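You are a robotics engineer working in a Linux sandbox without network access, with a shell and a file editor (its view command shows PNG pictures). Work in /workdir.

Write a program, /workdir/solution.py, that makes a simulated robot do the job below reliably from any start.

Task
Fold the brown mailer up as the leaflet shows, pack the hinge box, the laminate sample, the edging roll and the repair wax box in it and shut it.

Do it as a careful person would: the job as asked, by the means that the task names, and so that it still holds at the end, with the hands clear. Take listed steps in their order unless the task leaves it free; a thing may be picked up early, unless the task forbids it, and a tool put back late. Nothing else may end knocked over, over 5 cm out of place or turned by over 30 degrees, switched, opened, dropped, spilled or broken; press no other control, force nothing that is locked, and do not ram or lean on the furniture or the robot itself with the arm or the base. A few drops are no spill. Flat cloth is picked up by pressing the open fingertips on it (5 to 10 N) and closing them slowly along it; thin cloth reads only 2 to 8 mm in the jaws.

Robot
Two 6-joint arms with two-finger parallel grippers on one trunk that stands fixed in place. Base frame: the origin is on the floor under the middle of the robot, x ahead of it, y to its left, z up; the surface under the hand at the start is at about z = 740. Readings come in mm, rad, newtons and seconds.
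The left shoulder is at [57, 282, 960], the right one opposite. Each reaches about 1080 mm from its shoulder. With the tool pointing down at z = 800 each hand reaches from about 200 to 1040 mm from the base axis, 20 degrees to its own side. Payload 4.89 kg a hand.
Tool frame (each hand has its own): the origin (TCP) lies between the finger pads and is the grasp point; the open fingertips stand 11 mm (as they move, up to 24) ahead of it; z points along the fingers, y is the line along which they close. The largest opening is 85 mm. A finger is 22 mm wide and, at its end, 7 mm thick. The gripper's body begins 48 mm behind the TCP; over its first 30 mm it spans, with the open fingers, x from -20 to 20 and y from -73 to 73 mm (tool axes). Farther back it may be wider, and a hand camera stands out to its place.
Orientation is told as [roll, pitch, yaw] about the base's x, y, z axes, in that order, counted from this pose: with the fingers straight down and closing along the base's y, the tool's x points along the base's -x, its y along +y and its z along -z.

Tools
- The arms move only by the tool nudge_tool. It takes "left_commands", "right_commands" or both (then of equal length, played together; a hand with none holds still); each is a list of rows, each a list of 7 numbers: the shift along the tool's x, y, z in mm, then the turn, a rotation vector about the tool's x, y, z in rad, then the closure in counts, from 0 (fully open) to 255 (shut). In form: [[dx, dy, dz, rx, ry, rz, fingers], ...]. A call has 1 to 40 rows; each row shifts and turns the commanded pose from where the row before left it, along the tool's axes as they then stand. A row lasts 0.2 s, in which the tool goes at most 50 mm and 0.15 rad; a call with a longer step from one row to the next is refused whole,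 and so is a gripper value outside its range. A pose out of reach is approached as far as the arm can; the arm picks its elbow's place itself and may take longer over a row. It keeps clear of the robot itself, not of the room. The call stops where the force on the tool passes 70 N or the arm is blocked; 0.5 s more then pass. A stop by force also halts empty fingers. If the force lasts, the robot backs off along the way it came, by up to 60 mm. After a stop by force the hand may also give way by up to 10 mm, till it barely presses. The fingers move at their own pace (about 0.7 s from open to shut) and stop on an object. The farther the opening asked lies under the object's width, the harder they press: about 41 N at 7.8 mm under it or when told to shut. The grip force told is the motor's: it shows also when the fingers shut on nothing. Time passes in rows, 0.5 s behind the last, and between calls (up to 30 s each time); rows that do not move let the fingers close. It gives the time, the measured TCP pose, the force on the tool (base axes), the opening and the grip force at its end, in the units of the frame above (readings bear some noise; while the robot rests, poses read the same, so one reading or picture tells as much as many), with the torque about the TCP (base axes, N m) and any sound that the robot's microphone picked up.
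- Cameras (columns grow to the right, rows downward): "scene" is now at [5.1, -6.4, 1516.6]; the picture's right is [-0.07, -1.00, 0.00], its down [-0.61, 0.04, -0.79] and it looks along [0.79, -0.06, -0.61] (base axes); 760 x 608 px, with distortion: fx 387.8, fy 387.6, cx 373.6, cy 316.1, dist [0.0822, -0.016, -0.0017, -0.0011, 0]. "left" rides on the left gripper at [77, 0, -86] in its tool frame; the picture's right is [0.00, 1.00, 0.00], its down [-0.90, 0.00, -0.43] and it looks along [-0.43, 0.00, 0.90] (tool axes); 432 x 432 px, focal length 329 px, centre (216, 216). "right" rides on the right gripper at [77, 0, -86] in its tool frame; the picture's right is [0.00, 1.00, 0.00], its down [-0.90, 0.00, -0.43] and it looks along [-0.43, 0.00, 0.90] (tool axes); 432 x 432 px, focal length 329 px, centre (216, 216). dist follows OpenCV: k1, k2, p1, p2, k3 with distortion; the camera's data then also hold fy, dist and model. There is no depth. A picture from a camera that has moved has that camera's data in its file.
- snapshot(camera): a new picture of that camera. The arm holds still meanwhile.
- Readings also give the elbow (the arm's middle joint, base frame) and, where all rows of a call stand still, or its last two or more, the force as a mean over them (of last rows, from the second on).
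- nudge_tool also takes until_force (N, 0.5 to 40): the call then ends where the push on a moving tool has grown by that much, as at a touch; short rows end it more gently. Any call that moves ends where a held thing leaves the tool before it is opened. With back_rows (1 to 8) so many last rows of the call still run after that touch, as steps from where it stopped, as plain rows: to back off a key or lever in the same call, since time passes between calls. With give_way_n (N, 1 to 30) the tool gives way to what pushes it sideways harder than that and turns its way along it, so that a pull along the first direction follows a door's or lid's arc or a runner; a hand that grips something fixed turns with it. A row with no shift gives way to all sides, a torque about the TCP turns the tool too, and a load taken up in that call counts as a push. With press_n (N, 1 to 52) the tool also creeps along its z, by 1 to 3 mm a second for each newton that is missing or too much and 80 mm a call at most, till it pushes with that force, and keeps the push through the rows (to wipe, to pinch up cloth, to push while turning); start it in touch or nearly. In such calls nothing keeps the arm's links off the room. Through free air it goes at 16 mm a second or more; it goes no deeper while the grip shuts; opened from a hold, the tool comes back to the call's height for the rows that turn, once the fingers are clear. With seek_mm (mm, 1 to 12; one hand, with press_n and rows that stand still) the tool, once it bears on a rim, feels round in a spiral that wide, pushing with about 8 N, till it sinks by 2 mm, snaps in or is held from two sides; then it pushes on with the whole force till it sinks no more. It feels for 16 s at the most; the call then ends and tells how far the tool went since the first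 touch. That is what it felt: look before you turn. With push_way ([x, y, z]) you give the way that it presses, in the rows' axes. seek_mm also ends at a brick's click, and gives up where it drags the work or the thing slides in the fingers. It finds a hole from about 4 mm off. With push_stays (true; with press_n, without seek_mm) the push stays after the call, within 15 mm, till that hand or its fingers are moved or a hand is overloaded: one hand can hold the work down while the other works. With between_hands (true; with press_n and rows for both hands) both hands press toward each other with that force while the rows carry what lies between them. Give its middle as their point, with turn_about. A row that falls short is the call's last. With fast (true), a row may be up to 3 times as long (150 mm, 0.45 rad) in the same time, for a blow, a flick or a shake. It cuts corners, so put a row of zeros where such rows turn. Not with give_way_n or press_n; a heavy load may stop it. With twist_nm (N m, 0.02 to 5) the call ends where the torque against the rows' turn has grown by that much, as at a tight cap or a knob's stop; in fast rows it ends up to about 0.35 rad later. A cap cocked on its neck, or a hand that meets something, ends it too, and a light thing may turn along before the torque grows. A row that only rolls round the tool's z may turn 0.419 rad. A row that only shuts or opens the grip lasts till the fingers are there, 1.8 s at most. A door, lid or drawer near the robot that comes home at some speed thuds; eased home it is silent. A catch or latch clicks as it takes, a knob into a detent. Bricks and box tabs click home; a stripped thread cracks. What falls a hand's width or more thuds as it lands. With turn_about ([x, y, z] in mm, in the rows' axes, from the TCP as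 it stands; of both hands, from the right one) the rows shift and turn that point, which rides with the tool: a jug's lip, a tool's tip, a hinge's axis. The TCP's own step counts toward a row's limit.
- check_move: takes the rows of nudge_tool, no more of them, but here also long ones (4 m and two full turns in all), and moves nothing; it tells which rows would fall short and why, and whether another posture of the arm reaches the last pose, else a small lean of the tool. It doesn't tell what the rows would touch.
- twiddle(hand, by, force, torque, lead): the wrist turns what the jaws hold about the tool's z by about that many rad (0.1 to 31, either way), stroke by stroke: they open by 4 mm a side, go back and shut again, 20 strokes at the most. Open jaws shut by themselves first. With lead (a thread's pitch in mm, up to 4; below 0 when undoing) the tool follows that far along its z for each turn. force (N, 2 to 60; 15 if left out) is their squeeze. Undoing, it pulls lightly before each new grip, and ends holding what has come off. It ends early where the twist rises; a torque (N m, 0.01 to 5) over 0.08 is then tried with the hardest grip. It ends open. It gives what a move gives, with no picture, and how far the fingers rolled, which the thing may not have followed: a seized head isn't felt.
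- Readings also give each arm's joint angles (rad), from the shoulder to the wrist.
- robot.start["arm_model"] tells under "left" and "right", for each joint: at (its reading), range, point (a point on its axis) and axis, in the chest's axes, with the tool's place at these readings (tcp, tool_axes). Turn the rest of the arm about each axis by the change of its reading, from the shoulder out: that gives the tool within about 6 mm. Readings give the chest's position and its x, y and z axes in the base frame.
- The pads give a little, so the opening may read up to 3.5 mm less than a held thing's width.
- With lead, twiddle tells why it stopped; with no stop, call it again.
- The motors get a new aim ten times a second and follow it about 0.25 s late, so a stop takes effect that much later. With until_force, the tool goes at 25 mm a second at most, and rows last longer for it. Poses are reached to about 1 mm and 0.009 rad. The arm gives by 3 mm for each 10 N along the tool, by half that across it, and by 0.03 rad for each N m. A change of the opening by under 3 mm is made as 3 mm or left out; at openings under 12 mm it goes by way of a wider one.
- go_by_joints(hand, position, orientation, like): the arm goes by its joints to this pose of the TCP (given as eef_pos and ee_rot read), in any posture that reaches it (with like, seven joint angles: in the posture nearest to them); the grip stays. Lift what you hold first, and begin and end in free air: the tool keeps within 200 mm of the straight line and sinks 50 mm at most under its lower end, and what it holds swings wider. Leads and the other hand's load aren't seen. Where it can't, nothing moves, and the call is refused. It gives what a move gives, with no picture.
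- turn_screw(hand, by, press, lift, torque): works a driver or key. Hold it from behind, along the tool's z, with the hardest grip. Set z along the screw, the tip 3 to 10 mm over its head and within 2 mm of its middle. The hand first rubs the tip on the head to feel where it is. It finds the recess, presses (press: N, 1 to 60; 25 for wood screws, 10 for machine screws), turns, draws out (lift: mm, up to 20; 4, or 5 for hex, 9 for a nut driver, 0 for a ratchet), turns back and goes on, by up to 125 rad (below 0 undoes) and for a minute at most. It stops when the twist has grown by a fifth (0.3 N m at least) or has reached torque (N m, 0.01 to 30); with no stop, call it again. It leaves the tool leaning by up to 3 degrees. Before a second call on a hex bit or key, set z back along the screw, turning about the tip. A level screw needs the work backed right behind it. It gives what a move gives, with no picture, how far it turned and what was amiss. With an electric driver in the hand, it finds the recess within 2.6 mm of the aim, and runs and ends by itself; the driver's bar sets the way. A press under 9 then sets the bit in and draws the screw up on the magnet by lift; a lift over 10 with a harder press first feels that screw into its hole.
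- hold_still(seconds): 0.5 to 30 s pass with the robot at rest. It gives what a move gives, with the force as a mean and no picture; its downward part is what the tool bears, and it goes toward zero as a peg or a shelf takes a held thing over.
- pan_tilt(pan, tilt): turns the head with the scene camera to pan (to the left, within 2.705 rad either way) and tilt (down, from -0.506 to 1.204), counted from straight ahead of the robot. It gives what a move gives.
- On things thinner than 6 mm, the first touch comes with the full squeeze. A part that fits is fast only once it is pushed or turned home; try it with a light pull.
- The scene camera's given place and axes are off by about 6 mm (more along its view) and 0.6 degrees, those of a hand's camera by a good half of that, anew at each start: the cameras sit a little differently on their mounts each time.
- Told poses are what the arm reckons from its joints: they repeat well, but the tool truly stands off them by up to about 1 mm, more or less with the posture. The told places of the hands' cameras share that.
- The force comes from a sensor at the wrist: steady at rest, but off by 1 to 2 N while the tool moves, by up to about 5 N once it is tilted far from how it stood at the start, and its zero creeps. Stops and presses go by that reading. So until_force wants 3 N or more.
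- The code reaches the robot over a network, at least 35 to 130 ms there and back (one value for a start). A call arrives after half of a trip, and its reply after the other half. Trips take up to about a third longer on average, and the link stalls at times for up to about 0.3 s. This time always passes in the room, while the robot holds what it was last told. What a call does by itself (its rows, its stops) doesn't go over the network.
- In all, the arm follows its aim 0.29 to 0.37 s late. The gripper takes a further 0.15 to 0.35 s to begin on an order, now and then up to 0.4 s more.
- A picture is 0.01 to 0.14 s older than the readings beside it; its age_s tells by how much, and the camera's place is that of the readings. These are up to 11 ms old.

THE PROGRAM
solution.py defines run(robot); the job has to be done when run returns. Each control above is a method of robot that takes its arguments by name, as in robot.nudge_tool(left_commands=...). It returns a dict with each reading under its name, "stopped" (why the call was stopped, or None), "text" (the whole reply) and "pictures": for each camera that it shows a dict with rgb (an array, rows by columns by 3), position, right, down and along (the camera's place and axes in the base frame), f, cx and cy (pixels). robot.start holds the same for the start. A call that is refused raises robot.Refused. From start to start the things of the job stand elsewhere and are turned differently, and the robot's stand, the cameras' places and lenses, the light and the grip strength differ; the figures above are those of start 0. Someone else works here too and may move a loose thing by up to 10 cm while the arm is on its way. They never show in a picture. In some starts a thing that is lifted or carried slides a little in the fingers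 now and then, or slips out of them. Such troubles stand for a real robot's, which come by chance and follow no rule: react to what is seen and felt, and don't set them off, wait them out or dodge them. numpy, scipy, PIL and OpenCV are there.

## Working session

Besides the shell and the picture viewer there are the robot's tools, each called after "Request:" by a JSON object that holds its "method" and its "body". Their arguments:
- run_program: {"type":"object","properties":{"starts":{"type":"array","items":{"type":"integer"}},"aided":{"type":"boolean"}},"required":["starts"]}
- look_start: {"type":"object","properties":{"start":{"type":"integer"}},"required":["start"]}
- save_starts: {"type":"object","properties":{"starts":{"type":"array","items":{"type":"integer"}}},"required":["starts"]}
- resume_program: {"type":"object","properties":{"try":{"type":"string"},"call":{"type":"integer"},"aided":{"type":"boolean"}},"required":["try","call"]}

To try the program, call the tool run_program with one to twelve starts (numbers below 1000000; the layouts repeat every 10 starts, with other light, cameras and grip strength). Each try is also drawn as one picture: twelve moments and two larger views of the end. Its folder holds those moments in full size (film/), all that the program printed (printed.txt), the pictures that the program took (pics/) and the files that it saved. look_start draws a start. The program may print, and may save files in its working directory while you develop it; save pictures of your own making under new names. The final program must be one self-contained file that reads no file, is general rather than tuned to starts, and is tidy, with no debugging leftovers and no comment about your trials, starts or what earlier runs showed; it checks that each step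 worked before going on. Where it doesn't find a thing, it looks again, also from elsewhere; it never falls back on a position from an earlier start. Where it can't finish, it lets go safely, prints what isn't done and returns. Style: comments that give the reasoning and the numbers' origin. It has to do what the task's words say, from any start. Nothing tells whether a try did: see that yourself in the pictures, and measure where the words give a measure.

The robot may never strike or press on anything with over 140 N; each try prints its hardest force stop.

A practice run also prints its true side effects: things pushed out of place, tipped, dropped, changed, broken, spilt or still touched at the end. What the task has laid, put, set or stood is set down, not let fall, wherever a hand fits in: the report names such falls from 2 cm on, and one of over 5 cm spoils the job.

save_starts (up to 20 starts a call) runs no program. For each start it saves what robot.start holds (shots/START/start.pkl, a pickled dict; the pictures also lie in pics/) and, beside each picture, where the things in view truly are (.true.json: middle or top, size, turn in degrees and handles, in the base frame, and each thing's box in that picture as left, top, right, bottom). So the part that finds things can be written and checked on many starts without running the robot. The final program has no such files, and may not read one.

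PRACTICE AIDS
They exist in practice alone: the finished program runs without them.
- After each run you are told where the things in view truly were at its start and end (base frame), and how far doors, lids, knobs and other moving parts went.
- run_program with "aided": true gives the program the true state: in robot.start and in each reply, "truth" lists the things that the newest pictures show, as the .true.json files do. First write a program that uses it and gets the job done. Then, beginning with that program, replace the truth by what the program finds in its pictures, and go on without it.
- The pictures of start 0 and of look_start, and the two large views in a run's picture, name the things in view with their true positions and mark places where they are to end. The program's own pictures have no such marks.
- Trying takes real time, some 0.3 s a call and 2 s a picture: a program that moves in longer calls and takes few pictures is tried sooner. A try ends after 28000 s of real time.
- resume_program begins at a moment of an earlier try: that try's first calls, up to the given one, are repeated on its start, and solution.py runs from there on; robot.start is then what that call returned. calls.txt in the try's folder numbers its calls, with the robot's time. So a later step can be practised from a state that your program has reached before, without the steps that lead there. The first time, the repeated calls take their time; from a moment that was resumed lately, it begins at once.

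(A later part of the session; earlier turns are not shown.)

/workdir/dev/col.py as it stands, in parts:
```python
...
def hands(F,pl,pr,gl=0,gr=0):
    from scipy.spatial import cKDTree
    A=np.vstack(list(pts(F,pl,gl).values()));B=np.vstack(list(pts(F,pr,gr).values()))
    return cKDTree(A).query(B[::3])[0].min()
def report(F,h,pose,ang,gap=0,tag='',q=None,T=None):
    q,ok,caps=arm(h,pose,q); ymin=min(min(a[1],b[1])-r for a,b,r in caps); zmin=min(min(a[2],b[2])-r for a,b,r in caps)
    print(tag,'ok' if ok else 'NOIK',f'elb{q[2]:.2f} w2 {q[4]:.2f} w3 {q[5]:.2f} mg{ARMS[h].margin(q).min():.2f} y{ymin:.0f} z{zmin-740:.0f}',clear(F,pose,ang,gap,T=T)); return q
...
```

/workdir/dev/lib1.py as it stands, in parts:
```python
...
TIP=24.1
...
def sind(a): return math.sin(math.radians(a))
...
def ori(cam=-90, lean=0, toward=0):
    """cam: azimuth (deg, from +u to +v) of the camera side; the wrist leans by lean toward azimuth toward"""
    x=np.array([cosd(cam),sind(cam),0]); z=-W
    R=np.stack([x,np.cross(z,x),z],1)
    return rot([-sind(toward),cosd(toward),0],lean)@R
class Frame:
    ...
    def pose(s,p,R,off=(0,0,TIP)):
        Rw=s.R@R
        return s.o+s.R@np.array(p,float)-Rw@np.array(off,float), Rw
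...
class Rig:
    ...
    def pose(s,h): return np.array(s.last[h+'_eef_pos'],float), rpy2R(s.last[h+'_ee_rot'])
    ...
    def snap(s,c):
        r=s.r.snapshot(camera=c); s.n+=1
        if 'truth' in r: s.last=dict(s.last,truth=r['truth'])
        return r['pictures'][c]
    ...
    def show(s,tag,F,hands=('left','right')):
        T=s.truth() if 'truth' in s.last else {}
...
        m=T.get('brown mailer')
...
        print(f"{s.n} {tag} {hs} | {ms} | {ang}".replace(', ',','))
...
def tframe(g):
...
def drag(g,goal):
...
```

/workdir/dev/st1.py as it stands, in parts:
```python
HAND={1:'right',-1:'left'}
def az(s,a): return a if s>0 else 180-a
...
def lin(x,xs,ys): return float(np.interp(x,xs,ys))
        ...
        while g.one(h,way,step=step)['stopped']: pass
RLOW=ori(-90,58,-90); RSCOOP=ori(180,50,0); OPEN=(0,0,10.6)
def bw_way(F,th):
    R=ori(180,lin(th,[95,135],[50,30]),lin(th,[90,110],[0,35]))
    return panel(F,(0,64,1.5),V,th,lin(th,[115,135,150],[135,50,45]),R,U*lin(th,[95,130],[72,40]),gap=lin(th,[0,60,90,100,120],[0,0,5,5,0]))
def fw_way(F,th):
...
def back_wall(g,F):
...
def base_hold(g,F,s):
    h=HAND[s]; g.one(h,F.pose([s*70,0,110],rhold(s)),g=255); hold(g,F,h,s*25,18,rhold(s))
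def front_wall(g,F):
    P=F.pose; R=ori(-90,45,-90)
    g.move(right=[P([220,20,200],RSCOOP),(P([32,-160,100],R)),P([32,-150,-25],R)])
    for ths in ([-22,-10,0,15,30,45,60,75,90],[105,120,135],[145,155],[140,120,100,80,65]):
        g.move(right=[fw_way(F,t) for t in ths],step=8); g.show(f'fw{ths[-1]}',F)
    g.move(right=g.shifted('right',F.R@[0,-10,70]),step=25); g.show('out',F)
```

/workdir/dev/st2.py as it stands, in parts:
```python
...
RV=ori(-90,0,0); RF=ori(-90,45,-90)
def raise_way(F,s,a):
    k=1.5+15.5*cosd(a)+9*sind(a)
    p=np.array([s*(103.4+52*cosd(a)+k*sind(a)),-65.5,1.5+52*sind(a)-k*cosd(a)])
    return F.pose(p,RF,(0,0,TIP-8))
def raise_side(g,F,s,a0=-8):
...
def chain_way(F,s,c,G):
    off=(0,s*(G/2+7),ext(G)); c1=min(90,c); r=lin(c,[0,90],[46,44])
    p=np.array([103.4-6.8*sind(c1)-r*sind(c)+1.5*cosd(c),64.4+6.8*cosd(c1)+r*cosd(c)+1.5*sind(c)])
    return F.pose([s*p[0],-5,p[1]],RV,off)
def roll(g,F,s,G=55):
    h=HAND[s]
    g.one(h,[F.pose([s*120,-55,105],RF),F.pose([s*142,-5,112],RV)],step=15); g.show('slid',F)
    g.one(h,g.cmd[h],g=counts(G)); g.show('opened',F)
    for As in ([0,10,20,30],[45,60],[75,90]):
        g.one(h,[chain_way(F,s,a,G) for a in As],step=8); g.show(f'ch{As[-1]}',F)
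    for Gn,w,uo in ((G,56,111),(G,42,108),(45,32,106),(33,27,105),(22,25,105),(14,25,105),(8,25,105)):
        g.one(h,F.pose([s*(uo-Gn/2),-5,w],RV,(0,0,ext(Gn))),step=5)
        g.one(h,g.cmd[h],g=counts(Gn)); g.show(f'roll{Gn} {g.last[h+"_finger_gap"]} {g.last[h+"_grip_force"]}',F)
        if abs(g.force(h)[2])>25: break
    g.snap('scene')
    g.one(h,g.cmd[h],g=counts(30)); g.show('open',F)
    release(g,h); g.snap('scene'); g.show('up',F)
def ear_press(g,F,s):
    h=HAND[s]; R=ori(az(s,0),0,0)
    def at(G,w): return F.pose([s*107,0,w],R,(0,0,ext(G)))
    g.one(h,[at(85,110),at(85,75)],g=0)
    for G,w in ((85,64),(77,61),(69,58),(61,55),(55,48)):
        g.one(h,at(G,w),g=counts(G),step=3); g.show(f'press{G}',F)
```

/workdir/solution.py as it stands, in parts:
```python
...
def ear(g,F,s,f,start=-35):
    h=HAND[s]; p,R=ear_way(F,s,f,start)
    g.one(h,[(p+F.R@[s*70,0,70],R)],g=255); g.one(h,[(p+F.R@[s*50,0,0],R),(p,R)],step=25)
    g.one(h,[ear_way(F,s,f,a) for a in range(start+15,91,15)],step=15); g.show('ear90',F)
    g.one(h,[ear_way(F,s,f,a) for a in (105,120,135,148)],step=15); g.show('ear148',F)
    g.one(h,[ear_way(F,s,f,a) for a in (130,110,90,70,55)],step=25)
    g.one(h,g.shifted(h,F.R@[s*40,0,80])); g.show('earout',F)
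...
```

```bash
cd /workdir/dev; python3 - <<'E'
s=open('st2.py').read()
s=s.replace("    return F.pose(p,RF,(0,0,TIP-8))","    return F.pose(p,ori(-90,45,az(s,lin(a,[30,90],[-90,-55]))),(0,0,TIP-8))")
s=s.replace("F.pose([s*p[0],-5,p[1]],RV,off)","F.pose([s*p[0],-22,p[1]],RV,off)").replace("F.pose([s*142,-5,112],RV)","F.pose([s*142,-22,112],RV)").replace("(uo-Gn/2),-5,w]","(uo-Gn/2),-22,w]")
s=s.replace("F.pose([s*120,-55,105],RF)","F.pose([s*120,-55,105],ori(-90,30,az(s,-55)))")
s=s.replace("h=HAND[s]; R=ori(az(s,0),0,0)","h=HAND[s]; R=ori(az(s,0),12,az(s,0))")
s=s.replace("for G,w in ((85,64),(77,61),(69,58),(61,55),(55,48)):","for G,w in ((85,66),(77,62),(69,58),(61,54),(55,44)):")
open('st2.py','w').write(s)
s=open('st1.py').read()
s=s.replace("RLOW=ori(-90,58,-90)","RLOW=ori(-90,40,-90)")
s=s.replace("R=ori(180,lin(th,[95,135],[50,30]),lin(th,[90,110],[0,35]))","R=ori(180,lin(th,[95,135],[50,42]),lin(th,[90,115],[0,55]))")
s=s.replace("lin(th,[115,135,150],[135,50,45])","lin(th,[105,122,150],[135,50,45])")
open('st1.py','w').write(s)
E
cat > /tmp/t.py <<'E'
import sys; sys.path.insert(0,'/workdir/dev')
from col import *
exec(open('/workdir/dev/st1.py').read());exec(open('/workdir/dev/st2.py').read())
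F=Frame(663,0,-90); P=F.pose
for lean in (35,40,45,50):
  hl=P([0,-10,3+11*sind(lean)],ori(-90,lean,-90),OPEN)
  for th,l in ((115,0),(125,0),(146,-20),(146,-30),(146,-40)): report(F,'left',hl,{'bw':th,'l':l},gap=85,tag=f'low{lean} {th} {l} {hands(F,hl,bw_way(F,th),85):.0f}') if lean in (40,50) else 0
q=None
for th,l in ((100,0),(105,0),(110,0),(115,0),(120,0),(130,-15),(146,-35)): q=report(F,'right',bw_way(F,th),{'bw':th,'l':l,'rlw':24},tag=f'bw{th}',q=q)
for a in (60,90):
    q=report(F,'right',raise_way(F,1,a),{'bw':75,'fw':75,'rbe':85,'rfe':85,'row':max(a,0)},tag=f'raise{a}',q=q)
E
python3 /tmp/t.py
```

```text
low40 115 0 60 ok elb1.79 w2 1.91 w3 0.44 mg1.05 y-45 z53 pad-base:-0 pad-table:3 fin-base:7 fin-table:10
low40 125 0 47 ok elb1.79 w2 1.91 w3 0.44 mg1.05 y-45 z53 pad-base:-0 pad-table:3 fin-base:7 fin-table:10 body-l:8 body-tf:11
low40 146 -20 28 ok elb1.79 w2 1.91 w3 0.44 mg1.05 y-45 z53 pad-base:-0 pad-table:3 fin-base:7 fin-table:10 body-l:-1 body-tf:-1
low40 146 -30 28 ok elb1.79 w2 1.91 w3 0.44 mg1.05 y-45 z53 pad-base:-0 pad-table:3 fin-base:7 fin-table:10 body-l:-0 body-tf:8
low40 146 -40 28 ok elb1.79 w2 1.91 w3 0.44 mg1.05 y-45 z53 pad-base:-0 pad-table:3 fin-base:7 fin-table:10
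low50 115 0 67 ok elb1.81 w2 2.00 w3 0.40 mg0.96 y-45 z41 pad-base:-0 pad-table:3 fin-base:7 fin-table:10 cam-fw:7 cam-table:-7
low50 125 0 46 ok elb1.81 w2 2.00 w3 0.40 mg0.96 y-45 z41 pad-base:-0 pad-table:3 fin-base:7 fin-table:10 cam-fw:7 cam-table:-7
low50 146 -20 28 ok elb1.81 w2 2.00 w3 0.40 mg0.96 y-45 z41 pad-base:-0 pad-table:3 fin-base:7 fin-table:10 body-l:1 body-tf:7 cam-fw:7 cam-table:-7
low50 146 -30 28 ok elb1.81 w2 2.00 w3 0.40 mg0.96 y-45 z41 pad-base:-0 pad-table:3 fin-base:7 fin-table:10 cam-fw:7 cam-table:-7
low50 146 -40 28 ok elb1.81 w2 2.00 w3 0.40 mg0.96 y-45 z41 pad-base:-0 pad-table:3 fin-base:7 fin-table:10 cam-fw:7 cam-table:-7
bw100 ok elb1.26 w2 0.78 w3 1.46 mg1.18 y-445 z177 pad-l:5 fin-l:4 fin-rlw:8 link-l:9 link-tf:11 link-rlw:9
bw105 ok elb1.12 w2 0.86 w3 1.46 mg1.09 y-434 z177 pad-l:4 fin-l:4
bw110 ok elb0.97 w2 0.95 w3 1.49 mg0.94 y-420 z152 pad-l:2 fin-l:5
bw115 ok elb0.79 w2 1.05 w3 1.54 mg0.76 y-403 z127 pad-l:1 fin-l:5
bw120 ok elb0.80 w2 1.06 w3 1.56 mg0.76 y-399 z103 pad-bw:-0 pad-l:-0 fin-bw:7 fin-l:4
bw130 ok elb0.84 w2 1.07 w3 1.59 mg0.81 y-393 z92 pad-bw:-0 pad-l:8 fin-bw:5 fin-l:6
bw146 ok elb0.91 w2 1.08 w3 1.60 mg0.88 y-392 z82 pad-bw:-0 pad-l:10 fin-bw:7 fin-l:9
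raise60 ok elb2.29 w2 1.51 w3 0.25 mg0.58 y-398 z78 pad-row:4 pad-rwt:5 pad-riw:7 fin-row:1 fin-rwt:5 fin-riw:10
raise90 ok elb2.27 w2 1.26 w3 0.29 mg0.59 y-416 z94 pad-fw:4 pad-rfe:1 pad-row:-1 pad-rwt:4 pad-riw:8 fin-fw:3 fin-rfe:-1 fin-row:-1 fin-rwt:0 fin-riw:5
```

```bash
cd /workdir; cat mk; cat dev/lib1.py; cat dev/st1.py; cat dev/st2.py; cat dev/run.py
```

```text
#!/bin/sh
cd /workdir; cat dev/lib1.py dev/st?.py dev/run.py > solution.py; python3 -m py_compile solution.py
import numpy as np, cv2, json, pickle, math
from scipy.spatial.transform import Rotation as Rot
R0 = np.diag([-1.0, 1.0, -1.0])
TIP=24.1
def rpy2R(rpy): return Rot.from_euler('xyz', rpy).as_matrix() @ R0
def R2rpy(R): return Rot.from_matrix(R @ R0.T).as_euler('xyz')
def unit(v): v=np.array(v,float); return v/np.linalg.norm(v)
def sind(a): return math.sin(math.radians(a))
def cosd(a): return math.cos(math.radians(a))
def rot(axis,deg): return Rot.from_rotvec(unit(axis)*math.radians(deg)).as_matrix()
U,V,W=np.eye(3)
def ori(cam=-90, lean=0, toward=0):
    """cam: azimuth (deg, from +u to +v) of the camera side; the wrist leans by lean toward azimuth toward"""
    x=np.array([cosd(cam),sind(cam),0]); z=-W
    R=np.stack([x,np.cross(z,x),z],1)
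    return rot([-sind(toward),cosd(toward),0],lean)@R
class Frame:
    def __init__(s,x,y,yaw,z=740.0):
        s.o=np.array([x,y,z],float); s.yaw=yaw; s.R=rot(W,yaw)
    def pose(s,p,R,off=(0,0,TIP)):
        Rw=s.R@R
        return s.o+s.R@np.array(p,float)-Rw@np.array(off,float), Rw
    def local(s,p): return s.R.T@(np.array(p)-s.o)
def split(R):
    up=-R[:,2]; ax=np.cross(W,up); n=np.linalg.norm(ax); sw=ax/max(n,1e-9)*math.atan2(n,up[2])
    T=Rot.from_rotvec(-sw).as_matrix()@R@R0.T
    return np.array([sw[0],sw[1],math.atan2(T[1,0],T[0,0])])
def join(a): return Rot.from_rotvec([a[0],a[1],0]).as_matrix()@Rot.from_rotvec([0,0,a[2]]).as_matrix()@R0
class Rig:
    def __init__(s, robot):
        s.r = robot; s.last = robot.start
        if 'left_eef_pos' not in s.last: s.last=robot.hold_still(seconds=0.5)
        s.grip = {h:int(round(np.clip(255*(1-s.last[h+'_finger_gap']/85.2),0,255))) for h in ('left','right')}
        s.cmd = {h:s.pose(h) for h in ('left','right')}
        s.n=0
    def pose(s,h): return np.array(s.last[h+'_eef_pos'],float), rpy2R(s.last[h+'_ee_rot'])
    def force(s,h): return np.array(s.last[h+'_wrist_force'])
    def tip(s,h,off=(0,0,TIP)):
        p,R=s.pose(h); return p+R@np.array(off,float)
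    def move(s,left=None,right=None,step=45,turn=0.14,gl=None,gr=None,rest=0,**kw):
        ways={h:(w if isinstance(w,list) else [w]) for h,w in (('left',left),('right',right)) if w is not None}
        for h,g in (('left',gl),('right',gr)):
            if g is not None:
                s.grip[h]=g; ways.setdefault(h,[s.cmd[h]])
        n=max(len(w) for w in ways.values())
        cur={h:s.cmd[h] for h in ways}; dense={h:[] for h in ways}
        for i in range(n):
            tg={h:w[min(i,len(w)-1)] for h,w in ways.items()}
            rv={h:split(tg[h][1])-split(cur[h][1]) for h in ways}
            k=max(1,*[int(np.ceil(max(np.linalg.norm(tg[h][0]-cur[h][0])/step,np.linalg.norm(rv[h])*1.15/turn)-1e-6)) for h in ways])
            for h in ways:
                for j in range(1,k+1):
                    dense[h].append((cur[h][0]+(tg[h][0]-cur[h][0])*j/k, join(split(cur[h][1])+rv[h]*j/k)))
                cur[h]=tg[h]
        for h in ways: dense[h]+=[dense[h][-1]]*rest
        N=len(next(iter(dense.values())))
        for a in range(0,N,40):
            args={}; before=dict(s.cmd)
            for h in ways:
                rows=[]; p,R=s.cmd[h]
                for q,Q in dense[h][a:a+40]:
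                    rows.append([float(x) for x in (*(R.T@(q-p)),*Rot.from_matrix(R.T@Q).as_rotvec())]+[int(s.grip[h])]); p,R=q,Q
                args[h+'_commands']=rows; s.cmd[h]=(p,R)
            s.last=s.r.nudge_tool(**args,**kw); s.n+=1
            st=s.last['stopped']
            if st:
                if 'as was asked' not in st: print('STOP',s.n,st)
                for h in ways:
                    pts=[before[h]]+dense[h][a:a+40]; m=s.pose(h)[0]; best=None
                    for (p,R),(q,Q) in zip(pts,pts[1:]):
                        d=q-p; t=np.clip((m-p)@d/max(d@d,1e-9),0,1); e=np.linalg.norm(p+t*d-m)
                        if best is None or e<best[0]: best=(e,p+t*d,R@Rot.from_rotvec(t*Rot.from_matrix(R.T@Q).as_rotvec()).as_matrix())
                    s.cmd[h]=best[1:]
                break
            extra=[l for l in s.last['text'].split('\n') if not l.startswith(('t:','left_','right_','chest','head','left joints allow','right joints allow','stops so far'))]
            if extra: print('TEXT',s.n,extra)
            if 'out of reach' in s.last['text'] or 'short' in s.last['text']: raise RuntimeError('short')
        return s.last
    def one(s,h,way,g=None,**kw): return s.move(**{h:way,'g'+h[0]:g},**kw)
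    def shifted(s,h,d): return s.cmd[h][0]+np.array(d,float), s.cmd[h][1]
    def snap(s,c):
        r=s.r.snapshot(camera=c); s.n+=1
        if 'truth' in r: s.last=dict(s.last,truth=r['truth'])
        return r['pictures'][c]
    def truth(s): return {t['name'].replace('brown mailer ',''):t for t in s.last['truth']}
    def ang(s,*names):
        T=s.truth(); return [T[n]['now'] if n in T else None for n in names]
    def frame(s):
        T=s.truth(); m=T['brown mailer']; return Frame(m['centre'][0],m['centre'][1],m['yaw'])
    def show(s,tag,F,hands=('left','right')):
        T=s.truth() if 'truth' in s.last else {}
        ang=' '.join(f"{''.join(w[0] for w in n.split())}={t['now']:.0f}" for n,t in sorted(T.items()) if 'now' in t and abs(t['now'])>1.6)
        m=T.get('brown mailer')
        ms=f"{np.round(F.local(m['centre'])).astype(int).tolist()} y{m['yaw']-F.yaw:.0f} t{m['tilt']}" if m else ''
        hs=' '.join(f"{h[0].upper()}{np.round(F.local(s.tip(h))).astype(int).tolist()} F{np.round(F.R.T@s.force(h),1).tolist()}" for h in hands)
        print(f"{s.n} {tag} {hs} | {ms} | {ang}".replace(', ',','))
PIV={'back wall':(0,64),'front wall':(0,-64),'left outer wall':(-103.4,0),'right outer wall':(103.4,0)}
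FLAT={'left back ear':(-100,96.5),'right back ear':(100,96.5),'left front ear':(-100,-96.3),'right front ear':(100,-96.3),'left inner wall':(-173.1,0),'right inner wall':(173.1,0),'left wall top':(-166.3,0),'right wall top':(166.3,0),'lid':(0,127),'tuck flap':(0,251.7),'left lid wing':(-92.2,188),'right lid wing':(92.2,188)}
def tframe(g):
    T=g.truth(); A=[(0,0)];B=[T['brown mailer']['centre'][:2]]
    for n,t in T.items():
        if n in PIV: A.append(PIV[n]);B.append(t['pivot'][:2])
        elif n in FLAT and t['pivot'][2]<743 and t['centre'][2]<743: A.append(FLAT[n]);B.append(t['pivot'][:2])
    A=np.array(A,float);B=np.array(B,float)
    if len(A)<3: return g.frame()
    a=A-A.mean(0);b=B-B.mean(0); y=math.atan2((a[:,0]*b[:,1]-a[:,1]*b[:,0]).sum(),(a*b).sum())
    o=B.mean(0)-rot(W,math.degrees(y))[:2,:2]@A.mean(0)
    return Frame(o[0],o[1],math.degrees(y))
def wrap(a): return (a+180)%360-180
WORLD=Frame(0,0,-90)
def drag(g,goal):
    RL=WORLD.R@ori(-90,20,180); RR=WORLD.R@ori(-90,20,0)
    def at(p,R,w): return np.array([p[0],p[1],740+w])-R@[0,0,TIP],R
    for it in range(8):
        F=tframe(g); dy=wrap(goal.yaw-F.yaw)
        print('drag',F.o,F.yaw)
        if abs(dy)<1 and np.linalg.norm(F.o-goal.o)<3: return F
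        c0=F.o+F.R@[0,40,0]; c1=goal.o+goal.R@[0,40,0]
        d=np.clip(dy,-50,50)
        def pts(t):
            c=c0+(c1-c0)*t; e=rot(W,d*(t-.5))@[0,105,0]; return c+e,c-e
        l,r=pts(0)
        g.move(left=[at(l,RL,40),at(l,RL,12)],right=[at(r,RR,40),at(r,RR,12)],gl=255,gr=255)
        ts=np.linspace(0,1,8)
        g.move(left=at(l,RL,0),right=at(r,RR,0),step=4); g.show('press',F)
        g.move(left=[at(pts(t)[0],RL,0) for t in ts],right=[at(pts(t)[1],RR,0) for t in ts],step=8); g.show('dragged',F)
        l,r=pts(1)
        g.move(left=at(l,RL,40),right=at(r,RR,40),step=10)
    return tframe(g)
def sync(g,*hs):
    for h in hs: g.cmd[h]=g.pose(h)
HAND={1:'right',-1:'left'}
def az(s,a): return a if s>0 else 180-a
def ext(gap): return math.sqrt(56.8**2-(gap/2-5.4)**2)-43+10.6
def counts(gap): return int(round(np.clip(255*(1-gap/85.2),0,255)))
def panel(F,hinge,out,th,r,R,along=(0,0,0),gap=0):
    """tip against the outer face of a panel that hinges at `hinge`, lies along `out` when flat and is raised by th"""
    out=np.array(out,float); d=out*cosd(th)+W*sind(th); n=out*sind(th)-W*cosd(th)
    p=np.array(hinge,float)+along+d*r+n*(1.5+gap+11*abs(n@R[:,0])+7*abs(n@R[:,1]))
    return F.pose(p,R)
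def lin(x,xs,ys): return float(np.interp(x,xs,ys))
def hold(g,F,h,u,v,R,depth=20,gap=0):
    low=3+11*abs(R[2,0])+(7+gap/2)*abs(R[2,1]); o=(0,0,ext(gap))
    g.one(h,[F.pose([u,v,low+8],R,o)],step=30)
    g.one(h,[F.pose([u,v,low],R,o),F.pose([u,v-0.2*depth,low-depth],R,o)],step=5)
def release(g,h,dz=90):
    p,R=g.cmd[h]; m=g.pose(h)[0]
    for way,step in (([(m+[0,0,5],R)],8),([(m+[0,0,dz],R)],40)):
        while g.one(h,way,step=step)['stopped']: pass
RLOW=ori(-90,40,-90); RSCOOP=ori(180,50,0); OPEN=(0,0,10.6)
def bw_way(F,th):
    R=ori(180,lin(th,[95,135],[50,42]),lin(th,[90,115],[0,55]))
    return panel(F,(0,64,1.5),V,th,lin(th,[105,122,150],[135,50,45]),R,U*lin(th,[95,130],[72,40]),gap=lin(th,[0,60,90,100,120],[0,0,5,5,0]))
def fw_way(F,th):
    R=ori(-90,lin(th,[20,90],[45,25]),lin(th,[20,90],[-90,-40]))
    return panel(F,(0,-64,1.5),-V,th,lin(th,[120,155],[48,43]),R,U*32)
def back_wall(g,F):
    P=F.pose; RS=RSCOOP; RL=ori(-90,25,-90)
    g.move(left=[P([0,-112,80],RL,OPEN),P([0,-112,14],RL,OPEN)],right=[P([175,199,130],RS)],gl=0,gr=255)
    g.move(left=[P([0,-112,7],RL,OPEN),P([0,-111,-6],RL,OPEN),P([0,-107,-20],RL,OPEN)],step=5); g.show('seesaw',F)
    g.move(right=[P([175,199,55],RS),P([130,199,13],RS),P([105,199,13],RS)],step=15); g.show('under',F)
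    g.move(left=[P([0,-111,-6],RL,OPEN),P([0,-112,15],RL,OPEN)],step=5); g.show('let go',F)
    g.move(left=[P([0,-100,50],RL,OPEN),P([0,-10,45],RLOW,OPEN)]); g.move(left=P([0,-10,22],RLOW,OPEN),step=6)
    hold(g,F,'left',0,-10,RLOW,gap=85); g.show('hold',F)
    g.move(right=P([72,199,13],RS),step=10); g.show('in',F)
    for ths in ([10,20,30,40],[50,60,70,80,90],[100,105,110,115,120,125,130,135],[142,150],[155],[140,130,120,110,100,90,80,70]):
        g.move(right=[bw_way(F,t) for t in ths],step=12); g.show(f'bw{ths[-1]}',F)
    g.move(right=g.shifted('right',F.R@[100,10,20]),step=25); g.show('out',F)
    release(g,'left')
def rhold(s): return ori(-90,30,az(s,-8))
def base_hold(g,F,s):
    h=HAND[s]; g.one(h,F.pose([s*70,0,110],rhold(s)),g=255); hold(g,F,h,s*25,18,rhold(s))
def front_wall(g,F):
    P=F.pose; R=ori(-90,45,-90)
    g.move(right=[P([220,20,200],RSCOOP),(P([32,-160,100],R)),P([32,-150,-25],R)])
    for ths in ([-22,-10,0,15,30,45,60,75,90],[105,120,135],[145,155],[140,120,100,80,65]):
        g.move(right=[fw_way(F,t) for t in ths],step=8); g.show(f'fw{ths[-1]}',F)
    g.move(right=g.shifted('right',F.R@[0,-10,70]),step=25); g.show('out',F)
def ear_way(F,s,f,ph,th=77):
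    if f>0: R=ori(az(s,lin(ph,[30,100],[0,-70])),lin(ph,[60,130],[35,25]),az(s,lin(ph,[0,90,130],[0,-50,-80])))
    else: R=ori(az(s,lin(ph,[0,120],[-90,-20])),lin(ph,[40,130],[15,8]),az(s,-20))
    d=np.array([s*cosd(ph),-f*sind(ph),0]); n=np.array([s*sind(ph),f*cosd(ph),0])
    p=np.array([100*s,f*(64+30/math.tan(math.radians(th))),26])+44*d+n*(1.5+11*abs(n@R[:,0])+7*abs(n@R[:,1]))
    return F.pose(p,R)
def ear(g,F,s,f,start=-35):
    h=HAND[s]; p,R=ear_way(F,s,f,start)
    g.one(h,[F.pose([s*200,0,130],R)]*(f>0)+[(p+F.R@[s*60,0,70],R)],g=255); g.one(h,[(p+F.R@[s*50,0,0],R),(p,R)],step=25)
    g.one(h,[ear_way(F,s,f,a) for a in range(start+15,91,15)],step=15); g.show('ear90',F)
    g.one(h,[ear_way(F,s,f,a) for a in (105,120,135,150)],step=15); g.show('ear150',F)
    g.one(h,[ear_way(F,s,f,a) for a in (130,110,90,70)],step=25)
    g.one(h,g.shifted(h,F.R@[s*40,-15*(f>0),80])); g.show('earout',F)
RV=ori(-90,0,0); RF=ori(-90,45,-90)
def raise_way(F,s,a):
    k=1.5+15.5*cosd(a)+9*sind(a)
    p=np.array([s*(103.4+52*cosd(a)+k*sind(a)),-65.5,1.5+52*sind(a)-k*cosd(a)])
    return F.pose(p,ori(-90,45,az(s,lin(a,[30,90],[-90,-55]))),(0,0,TIP-8))
def raise_side(g,F,s,a0=-8):
    h=HAND[s]; p,R=raise_way(F,s,a0)
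    g.one(h,[(p+F.R@[0,-50,110],R),(p+F.R@[0,-40,0],R)],g=255); g.one(h,(p,R),step=12); g.show('under',F)
    g.one(h,[raise_way(F,s,a) for a in np.linspace(a0,50,6)],step=8); g.show('raise50',F)
    g.one(h,[raise_way(F,s,a) for a in (60,70,80,90)],step=8); g.show('raise90',F)
def leave_side(g,F,s):
    h=HAND[s]; g.one(h,[raise_way(F,s,a) for a in (75,60,45,30)],step=15); g.show('left',F)
def chain_way(F,s,c,G):
    off=(0,s*(G/2+7),ext(G)); c1=min(90,c); r=lin(c,[0,90],[46,44])
    p=np.array([103.4-6.8*sind(c1)-r*sind(c)+1.5*cosd(c),64.4+6.8*cosd(c1)+r*cosd(c)+1.5*sind(c)])
    return F.pose([s*p[0],-22,p[1]],RV,off)
def roll(g,F,s,G=55):
    h=HAND[s]
    g.one(h,[F.pose([s*120,-55,105],ori(-90,30,az(s,-55))),F.pose([s*142,-22,112],RV)],step=15); g.show('slid',F)
    g.one(h,g.cmd[h],g=counts(G)); g.show('opened',F)
    for As in ([0,10,20,30],[45,60],[75,90]):
        g.one(h,[chain_way(F,s,a,G) for a in As],step=8); g.show(f'ch{As[-1]}',F)
    for Gn,w,uo in ((G,56,111),(G,42,108),(45,32,106),(33,27,105),(22,25,105),(14,25,105),(8,25,105)):
        g.one(h,F.pose([s*(uo-Gn/2),-22,w],RV,(0,0,ext(Gn))),step=5)
        g.one(h,g.cmd[h],g=counts(Gn)); g.show(f'roll{Gn} {g.last[h+"_finger_gap"]} {g.last[h+"_grip_force"]}',F)
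        if abs(g.force(h)[2])>25: break
    g.snap('scene')
    g.one(h,g.cmd[h],g=counts(30)); g.show('open',F)
    release(g,h); g.snap('scene'); g.show('up',F)
def ear_press(g,F,s):
    h=HAND[s]; R=ori(az(s,0),12,az(s,0))
    def at(G,w): return F.pose([s*107,0,w],R,(0,0,ext(G)))
    g.one(h,[at(85,110),at(85,75)],g=0)
    for G,w in ((85,66),(77,62),(69,58),(61,54),(55,44)):
        g.one(h,at(G,w),g=counts(G),step=3); g.show(f'press{G}',F)
def run(robot):
    g=Rig(robot); g.snap('scene')
    F=tframe(g); print(F.o,F.yaw)
    chain(g,F,1); roll(g,F,1)
```

```bash
cd /workdir; cat dev/col.py; cat dev/kin.py | head -80; cat dev/ortho.py; ls runs dev
```

```text
"""offline clearance model: gripper surface points against card panels"""
import numpy as np, cv2, math
from lib1 import *
from kin import ARMS
def boxpts(c,h,R=np.eye(3),s=3.5):
    ax=[np.linspace(-a,a,max(2,int(2*a/s)+1)) for a in h]; P=[]
    for k in range(3):
        g=np.meshgrid(*[ax[i] if i!=k else np.array([-h[k],h[k]]) for i in range(3)]); P.append(np.stack([x.ravel() for x in g],1))
    return np.vstack(P)@R.T+c
def link(a,b,hx,t):
    a=np.array([0,*a]);b=np.array([0,*b]); d=b-a; L=np.linalg.norm(d); z=d/L; R=np.stack([U,np.cross(z,U),z],1)
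    return boxpts((a+b)/2,(hx,t,L/2+t*0.7),R)
def cyl(c,axis,r,h,s=6):
    axis=unit(axis); x=unit(np.cross(axis,[.3,.5,.81])); y=np.cross(axis,x)
    a,t=np.meshgrid(np.arange(0,6.28,s/r),np.linspace(-h,h,int(2*h/s)+2)); a=a.ravel();t=t.ravel()
    return c+np.outer(np.cos(a)*r,x)+np.outer(np.sin(a)*r,y)+np.outer(t,axis)
def ext(gap): return math.sqrt(56.8**2-(gap/2-5.4)**2)-43+10.6
_c={}
def hand(gap):
    if gap in _c: return _c[gap]
    Z=-138.4; a=math.radians(40.8)-math.asin((gap/2-5.4)/56.8)
    def r(y,z): return y*math.cos(a)-z*math.sin(a), y*math.sin(a)+z*math.cos(a)
    e=ext(gap); parts={}
    pad=boxpts([0,gap/2+3.5,e-19],(11,3.5,19),s=2)
    k0=np.array([30.6,54.9+Z]); k1=k0+r(31.5,-3.8); k2=k0+r(37.6,43.3); i0=np.array([12.7,61.4+Z]); i1=np.array([gap/2+7.3,e-45])
    fin=np.vstack([boxpts([0,gap/2+9,e-24],(7.5,3,18),s=2),link(i1,k2,7.5,6),link((gap/2+10,e-25),k2,7.5,4)])
    lk=np.vstack([link(k0,k1,13,6),link(k1,k2,13.5,6),link(i0,i1,19.5,5)])
    m=np.array([1,-1,1])
    parts['pad']=np.vstack([pad,pad*m]); parts['fin']=np.vstack([fin,fin*m]); parts['link']=np.vstack([lk,lk*m])
    parts['body']=np.vstack([boxpts([0,0,-66],(20,25,18)),boxpts([0,0,-95],(30,38,12)),cyl(np.array([0,0,-200.]),W,42,95),boxpts([-45,0,-104],(10,18,18))])
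    Rc=rot(V,-25.5); parts['cam']=np.vstack([boxpts(np.array([77,0,-86])-Rc@[0,0,12],(22,22,13),Rc),boxpts([55,0,-118],(25,15,5))])
    _c[gap]=parts; return parts
def mirror(p): return [(-u,v) for u,v in p]
EARF=[(100,-67.5),(159.5,-67.5),(159.5,-109.5),(135,-123),(100,-125.5)]
PAN={ # name: (parent, hinge point, axis, outline in flat coordinates)
 'base':(None,None,None,[(-103.4,-64),(103.4,-64),(103.4,64),(-103.4,64)]),
 'fw':('base',(0,-64),-U,[(-100,-64),(100,-64),(100,-127.3),(-100,-127.3)]),
 'bw':('base',(0,64),U,[(-100,64),(100,64),(100,127),(-100,127)]),
 'l':('bw',(0,127),U,[(-92.2,127),(92.2,127),(92.2,251.7),(-92.2,251.7)]),
 'tf':('l',(0,251.7),U,[(-87.5,251.7),(87.5,251.7),(87.5,288),(82,302),(68,308),(-68,308),(-82,302),(-87.5,288)])}
for s,n in ((1,'r'),(-1,'l')):
    f=(lambda p:p) if s>0 else mirror
    PAN[n+'fe']=('fw',(100*s,0),-V*s,f(EARF)); PAN[n+'be']=('bw',(100*s,0),-V*s,f([(u,-v) for u,v in EARF]))
    PAN[n+'ow']=('base',(103.4*s,0),-V*s,f([(103.4,-65.5),(166.3,-65.5),(166.3,65.5),(103.4,65.5)]))
    PAN[n+'wt']=(n+'ow',(166.3*s,0),-V*s,f([(166.3,-61.5),(173.1,-61.5),(173.1,61.5),(166.3,61.5)]))
    PAN[n+'iw']=(n+'wt',(173.1*s,0),-V*s,f([(173.1,-61.5),(233.7,-58.5),(233.7,58.5),(173.1,61.5)]))
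    PAN[n+'lw']=('l',(92.2*s,0),-V*s,f([(92.2,128),(110,136),(132,155),(146.5,181),(146.5,225),(92.2,244)]))
def place(ang,R0_=np.eye(3),t0=np.zeros(3)):
    T={}
    for n,(par,h,ax,_) in PAN.items():
        if par is None: T[n]=(R0_,t0); continue
        Q=rot(ax,ang.get(n,0)); h=np.array([*h,1.5]); R,t=T[par]; T[n]=(R@Q,R@(h-Q@h)+t)
    return T
def polyd(q,poly):
    poly=np.array(poly,float); d=np.full(len(q),1e9); sg=[]
    for a,b in zip(poly,np.roll(poly,-1,0)):
        e=b-a; t=np.clip((q-a)@e/(e@e),0,1); d=np.minimum(d,np.linalg.norm(q-a-np.outer(t,e),axis=1)); sg.append(e[0]*(q-a)[:,1]-e[1]*(q-a)[:,0])
    sg=np.array(sg); return np.where((sg>=0).all(0)|(sg<=0).all(0),0,d)
def pts(F,pose,gap=0):
    p,R=pose; return {k:(P@R.T+p-F.o)@F.R for k,P in hand(gap).items()}
def clear(F,pose,ang,gap=0,lim=12,T=None):
    T=T or place(ang); out=[]
    for k,P in pts(F,pose,gap).items():
        for n,(R,t) in T.items():
            q=(P-t)@R; m=np.abs(q[:,2]-1.5)<lim+2
            if not m.any(): continue
            d=np.hypot(polyd(q[m,:2],PAN[n][3]),q[m,2]-1.5).min()-1.5
            if d<lim: out.append(f'{k}-{n}:{d:.0f}')
        if P[:,2].min()<lim: out.append(f'{k}-table:{P[:,2].min():.0f}')
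    return ' '.join(out)
def arm(h,pose,q=None):
    q,ok=ARMS[h].ik(*pose,q); t,R,P,A=ARMS[h].fk(q)
    caps=[(P[2],P[3],45),(P[3]+unit(P[3]-P[4])*15,P[4],45),(P[4]+unit(P[4]-P[5])*15,P[5],45),(P[5]-R[:,2]*15,t-R[:,2]*100,42)]
    return q,ok,caps
def capd(c1,c2):
    best=1e9
    for a,b,r in c1:
        A=np.linspace(a,b,15)
        for c,d,s in c2: best=min(best,np.linalg.norm(A[:,None]-np.linspace(c,d,15),axis=2).min()-r-s)
    return best
def hands(F,pl,pr,gl=0,gr=0):
    from scipy.spatial import cKDTree
    A=np.vstack(list(pts(F,pl,gl).values()));B=np.vstack(list(pts(F,pr,gr).values()))
    return cKDTree(A).query(B[::3])[0].min()
def report(F,h,pose,ang,gap=0,tag='',q=None,T=None):
    q,ok,caps=arm(h,pose,q); ymin=min(min(a[1],b[1])-r for a,b,r in caps); zmin=min(min(a[2],b[2])-r for a,b,r in caps)
    print(tag,'ok' if ok else 'NOIK',f'elb{q[2]:.2f} w2 {q[4]:.2f} w3 {q[5]:.2f} mg{ARMS[h].margin(q).min():.2f} y{ymin:.0f} z{zmin-740:.0f}',clear(F,pose,ang,gap,T=T)); return q
def draw(F,items,ang,name='/tmp/v.png',T=None):
    T=T or place(ang); ims=[]
    for ex,ey,oy in ((U,V,330),(U,W,520),(V,W,520)):
        im=np.full((600,640,3),255,np.uint8); f=lambda P:np.stack([320+1.2*P@ex,oy+30-1.2*P@ey],-1).astype(np.int32)
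        for pose,gap in items:
            for (k,P),c in zip(pts(F,pose,gap).items(),[(0,0,255),(0,120,0),(90,90,90),(170,170,170),(255,120,0)]):
                for x,y in f(P):
                    if 0<=x<640 and 0<=y<600: im[y,x]=c
        for n,(R,t) in T.items(): cv2.polylines(im,[f(np.array([[u,v,1.5] for u,v in PAN[n][3]])@R.T+t)],True,(30,90,160),1)
        ims.append(im)
    cv2.imwrite(name,np.hstack(ims))
import pickle,numpy as np
from scipy.spatial.transform import Rotation as Rot
M=pickle.load(open('/workdir/shots/0/start.pkl','rb'))['arm_model']
IDX=[0,1,3,4,5,6]
def rod(a,t):
    K=np.array([[0,-a[2],a[1]],[a[2],0,-a[0]],[-a[1],a[0],0]]); return np.eye(3)+np.sin(t)*K+(1-np.cos(t))*K@K
class Arm:
    def __init__(s,h):
        m=M[h]; s.q0=np.array(m['at'])[IDX]; s.P=np.array(m['point'])[IDX]+[0,0,960]; s.A=np.array(m['axis'])[IDX]
        s.A/=np.linalg.norm(s.A,axis=1)[:,None]; s.rng=np.array(m['range'])[IDX]; s.tcp=np.array(m['tcp'])+[0,0,960]; s.R=np.array(m['tool_axes']).T
    def fk(s,q):
        R=np.eye(3); t=np.zeros(3); P=[];A=[]
        for i in range(6):
            p=R@s.P[i]+t; a=R@s.A[i]; P.append(p);A.append(a)
            Q=rod(a,q[i]-s.q0[i]); R=Q@R; t=Q@(t-p)+p
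        return R@s.tcp+t,R@s.R,np.array(P),np.array(A)
    def ik(s,p,R,q=None,it=60):
        q=s.q0.copy() if q is None else q.copy()
        for k in range(it):
            t,Q,P,A=s.fk(q)
            e=np.r_[(p-t)/300,Rot.from_matrix(R@Q.T).as_rotvec()]
            if np.abs(e).max()<1e-4: break
            J=np.vstack([np.cross(A,t-P).T/300,A.T])
            dq=J.T@np.linalg.solve(J@J.T+1e-4*np.eye(6),e)
            dq*=min(1,0.25/np.abs(dq).max()); q=np.clip(q+dq,s.rng[:,0],s.rng[:,1])
        return q,np.abs(e).max()<2e-3
    def margin(s,q): return np.minimum(q-s.rng[:,0],s.rng[:,1]-q)
ARMS={h:Arm(h) for h in ('left','right')}
import json,numpy as np,cv2
def load(p):
    c=json.load(open(p+'.json')); c['rgb']=cv2.imread(p+'.png')[:,:,::-1]; return c
def project(c,P):
    d=P-np.array(c['position']); z=d@np.array(c['along']); x=d@np.array(c['right'])/z; y=d@np.array(c['down'])/z
    if 'dist' in c:
        k1,k2,p1,p2,k3=c['dist']; r=x*x+y*y; s=1+k1*r+k2*r*r+k3*r**3
        x,y=x*s+2*p1*x*y+p2*(r+2*x*x),y*s+p1*(r+2*y*y)+2*p2*x*y
    return np.stack([c['f']*x+c['cx'],c.get('fy',c['f'])*y+c['cy']],-1)
def ortho(c,o,a,ur,vr,z,res):
    u,v=np.meshgrid(np.arange(*ur,res),np.arange(vr[1],vr[0],-res))
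    P=np.stack([o[0]+u*np.cos(a)-v*np.sin(a),o[1]+u*np.sin(a)+v*np.cos(a),0*u+z],-1)
    q=project(c,P).astype(np.float32)-0.5
    return cv2.remap(np.ascontiguousarray(c['rgb'][:,:,::-1]),q[...,0],q[...,1],cv2.INTER_CUBIC)
dev:
col.py
crop.py
geo.py
kin.py
lib0.py
lib1.py
ortho.py
run.py
st1.py
st2.py

runs:
002_start5
003_start5
004_start5
005_start5
006_start5
007_start5
008_start5
009_start5
010_start5
011_start5
012_start4
013_start4
014_start4
015_start4
016_start4
017_start4
018_start4
019_start4
```

```bash
cd /workdir; cat > dev/run.py <<'EOF'
def run(robot):
    g=Rig(robot)
    F=drag(g,Frame(663,0,-90)); g.snap('scene'); F=tframe(g); print(F.o,F.yaw)
    back_wall(g,F); g.snap('scene'); F=tframe(g); print(F.o,F.yaw)
    base_hold(g,F,-1)
    front_wall(g,F); g.snap('scene'); F=tframe(g); print(F.o,F.yaw)
    ear(g,F,1,1); g.snap('scene'); g.show('rbe',F)
    ear(g,F,1,-1); g.snap('scene'); g.show('rfe',F)
EOF
./mk
```

```text
(no output)
```

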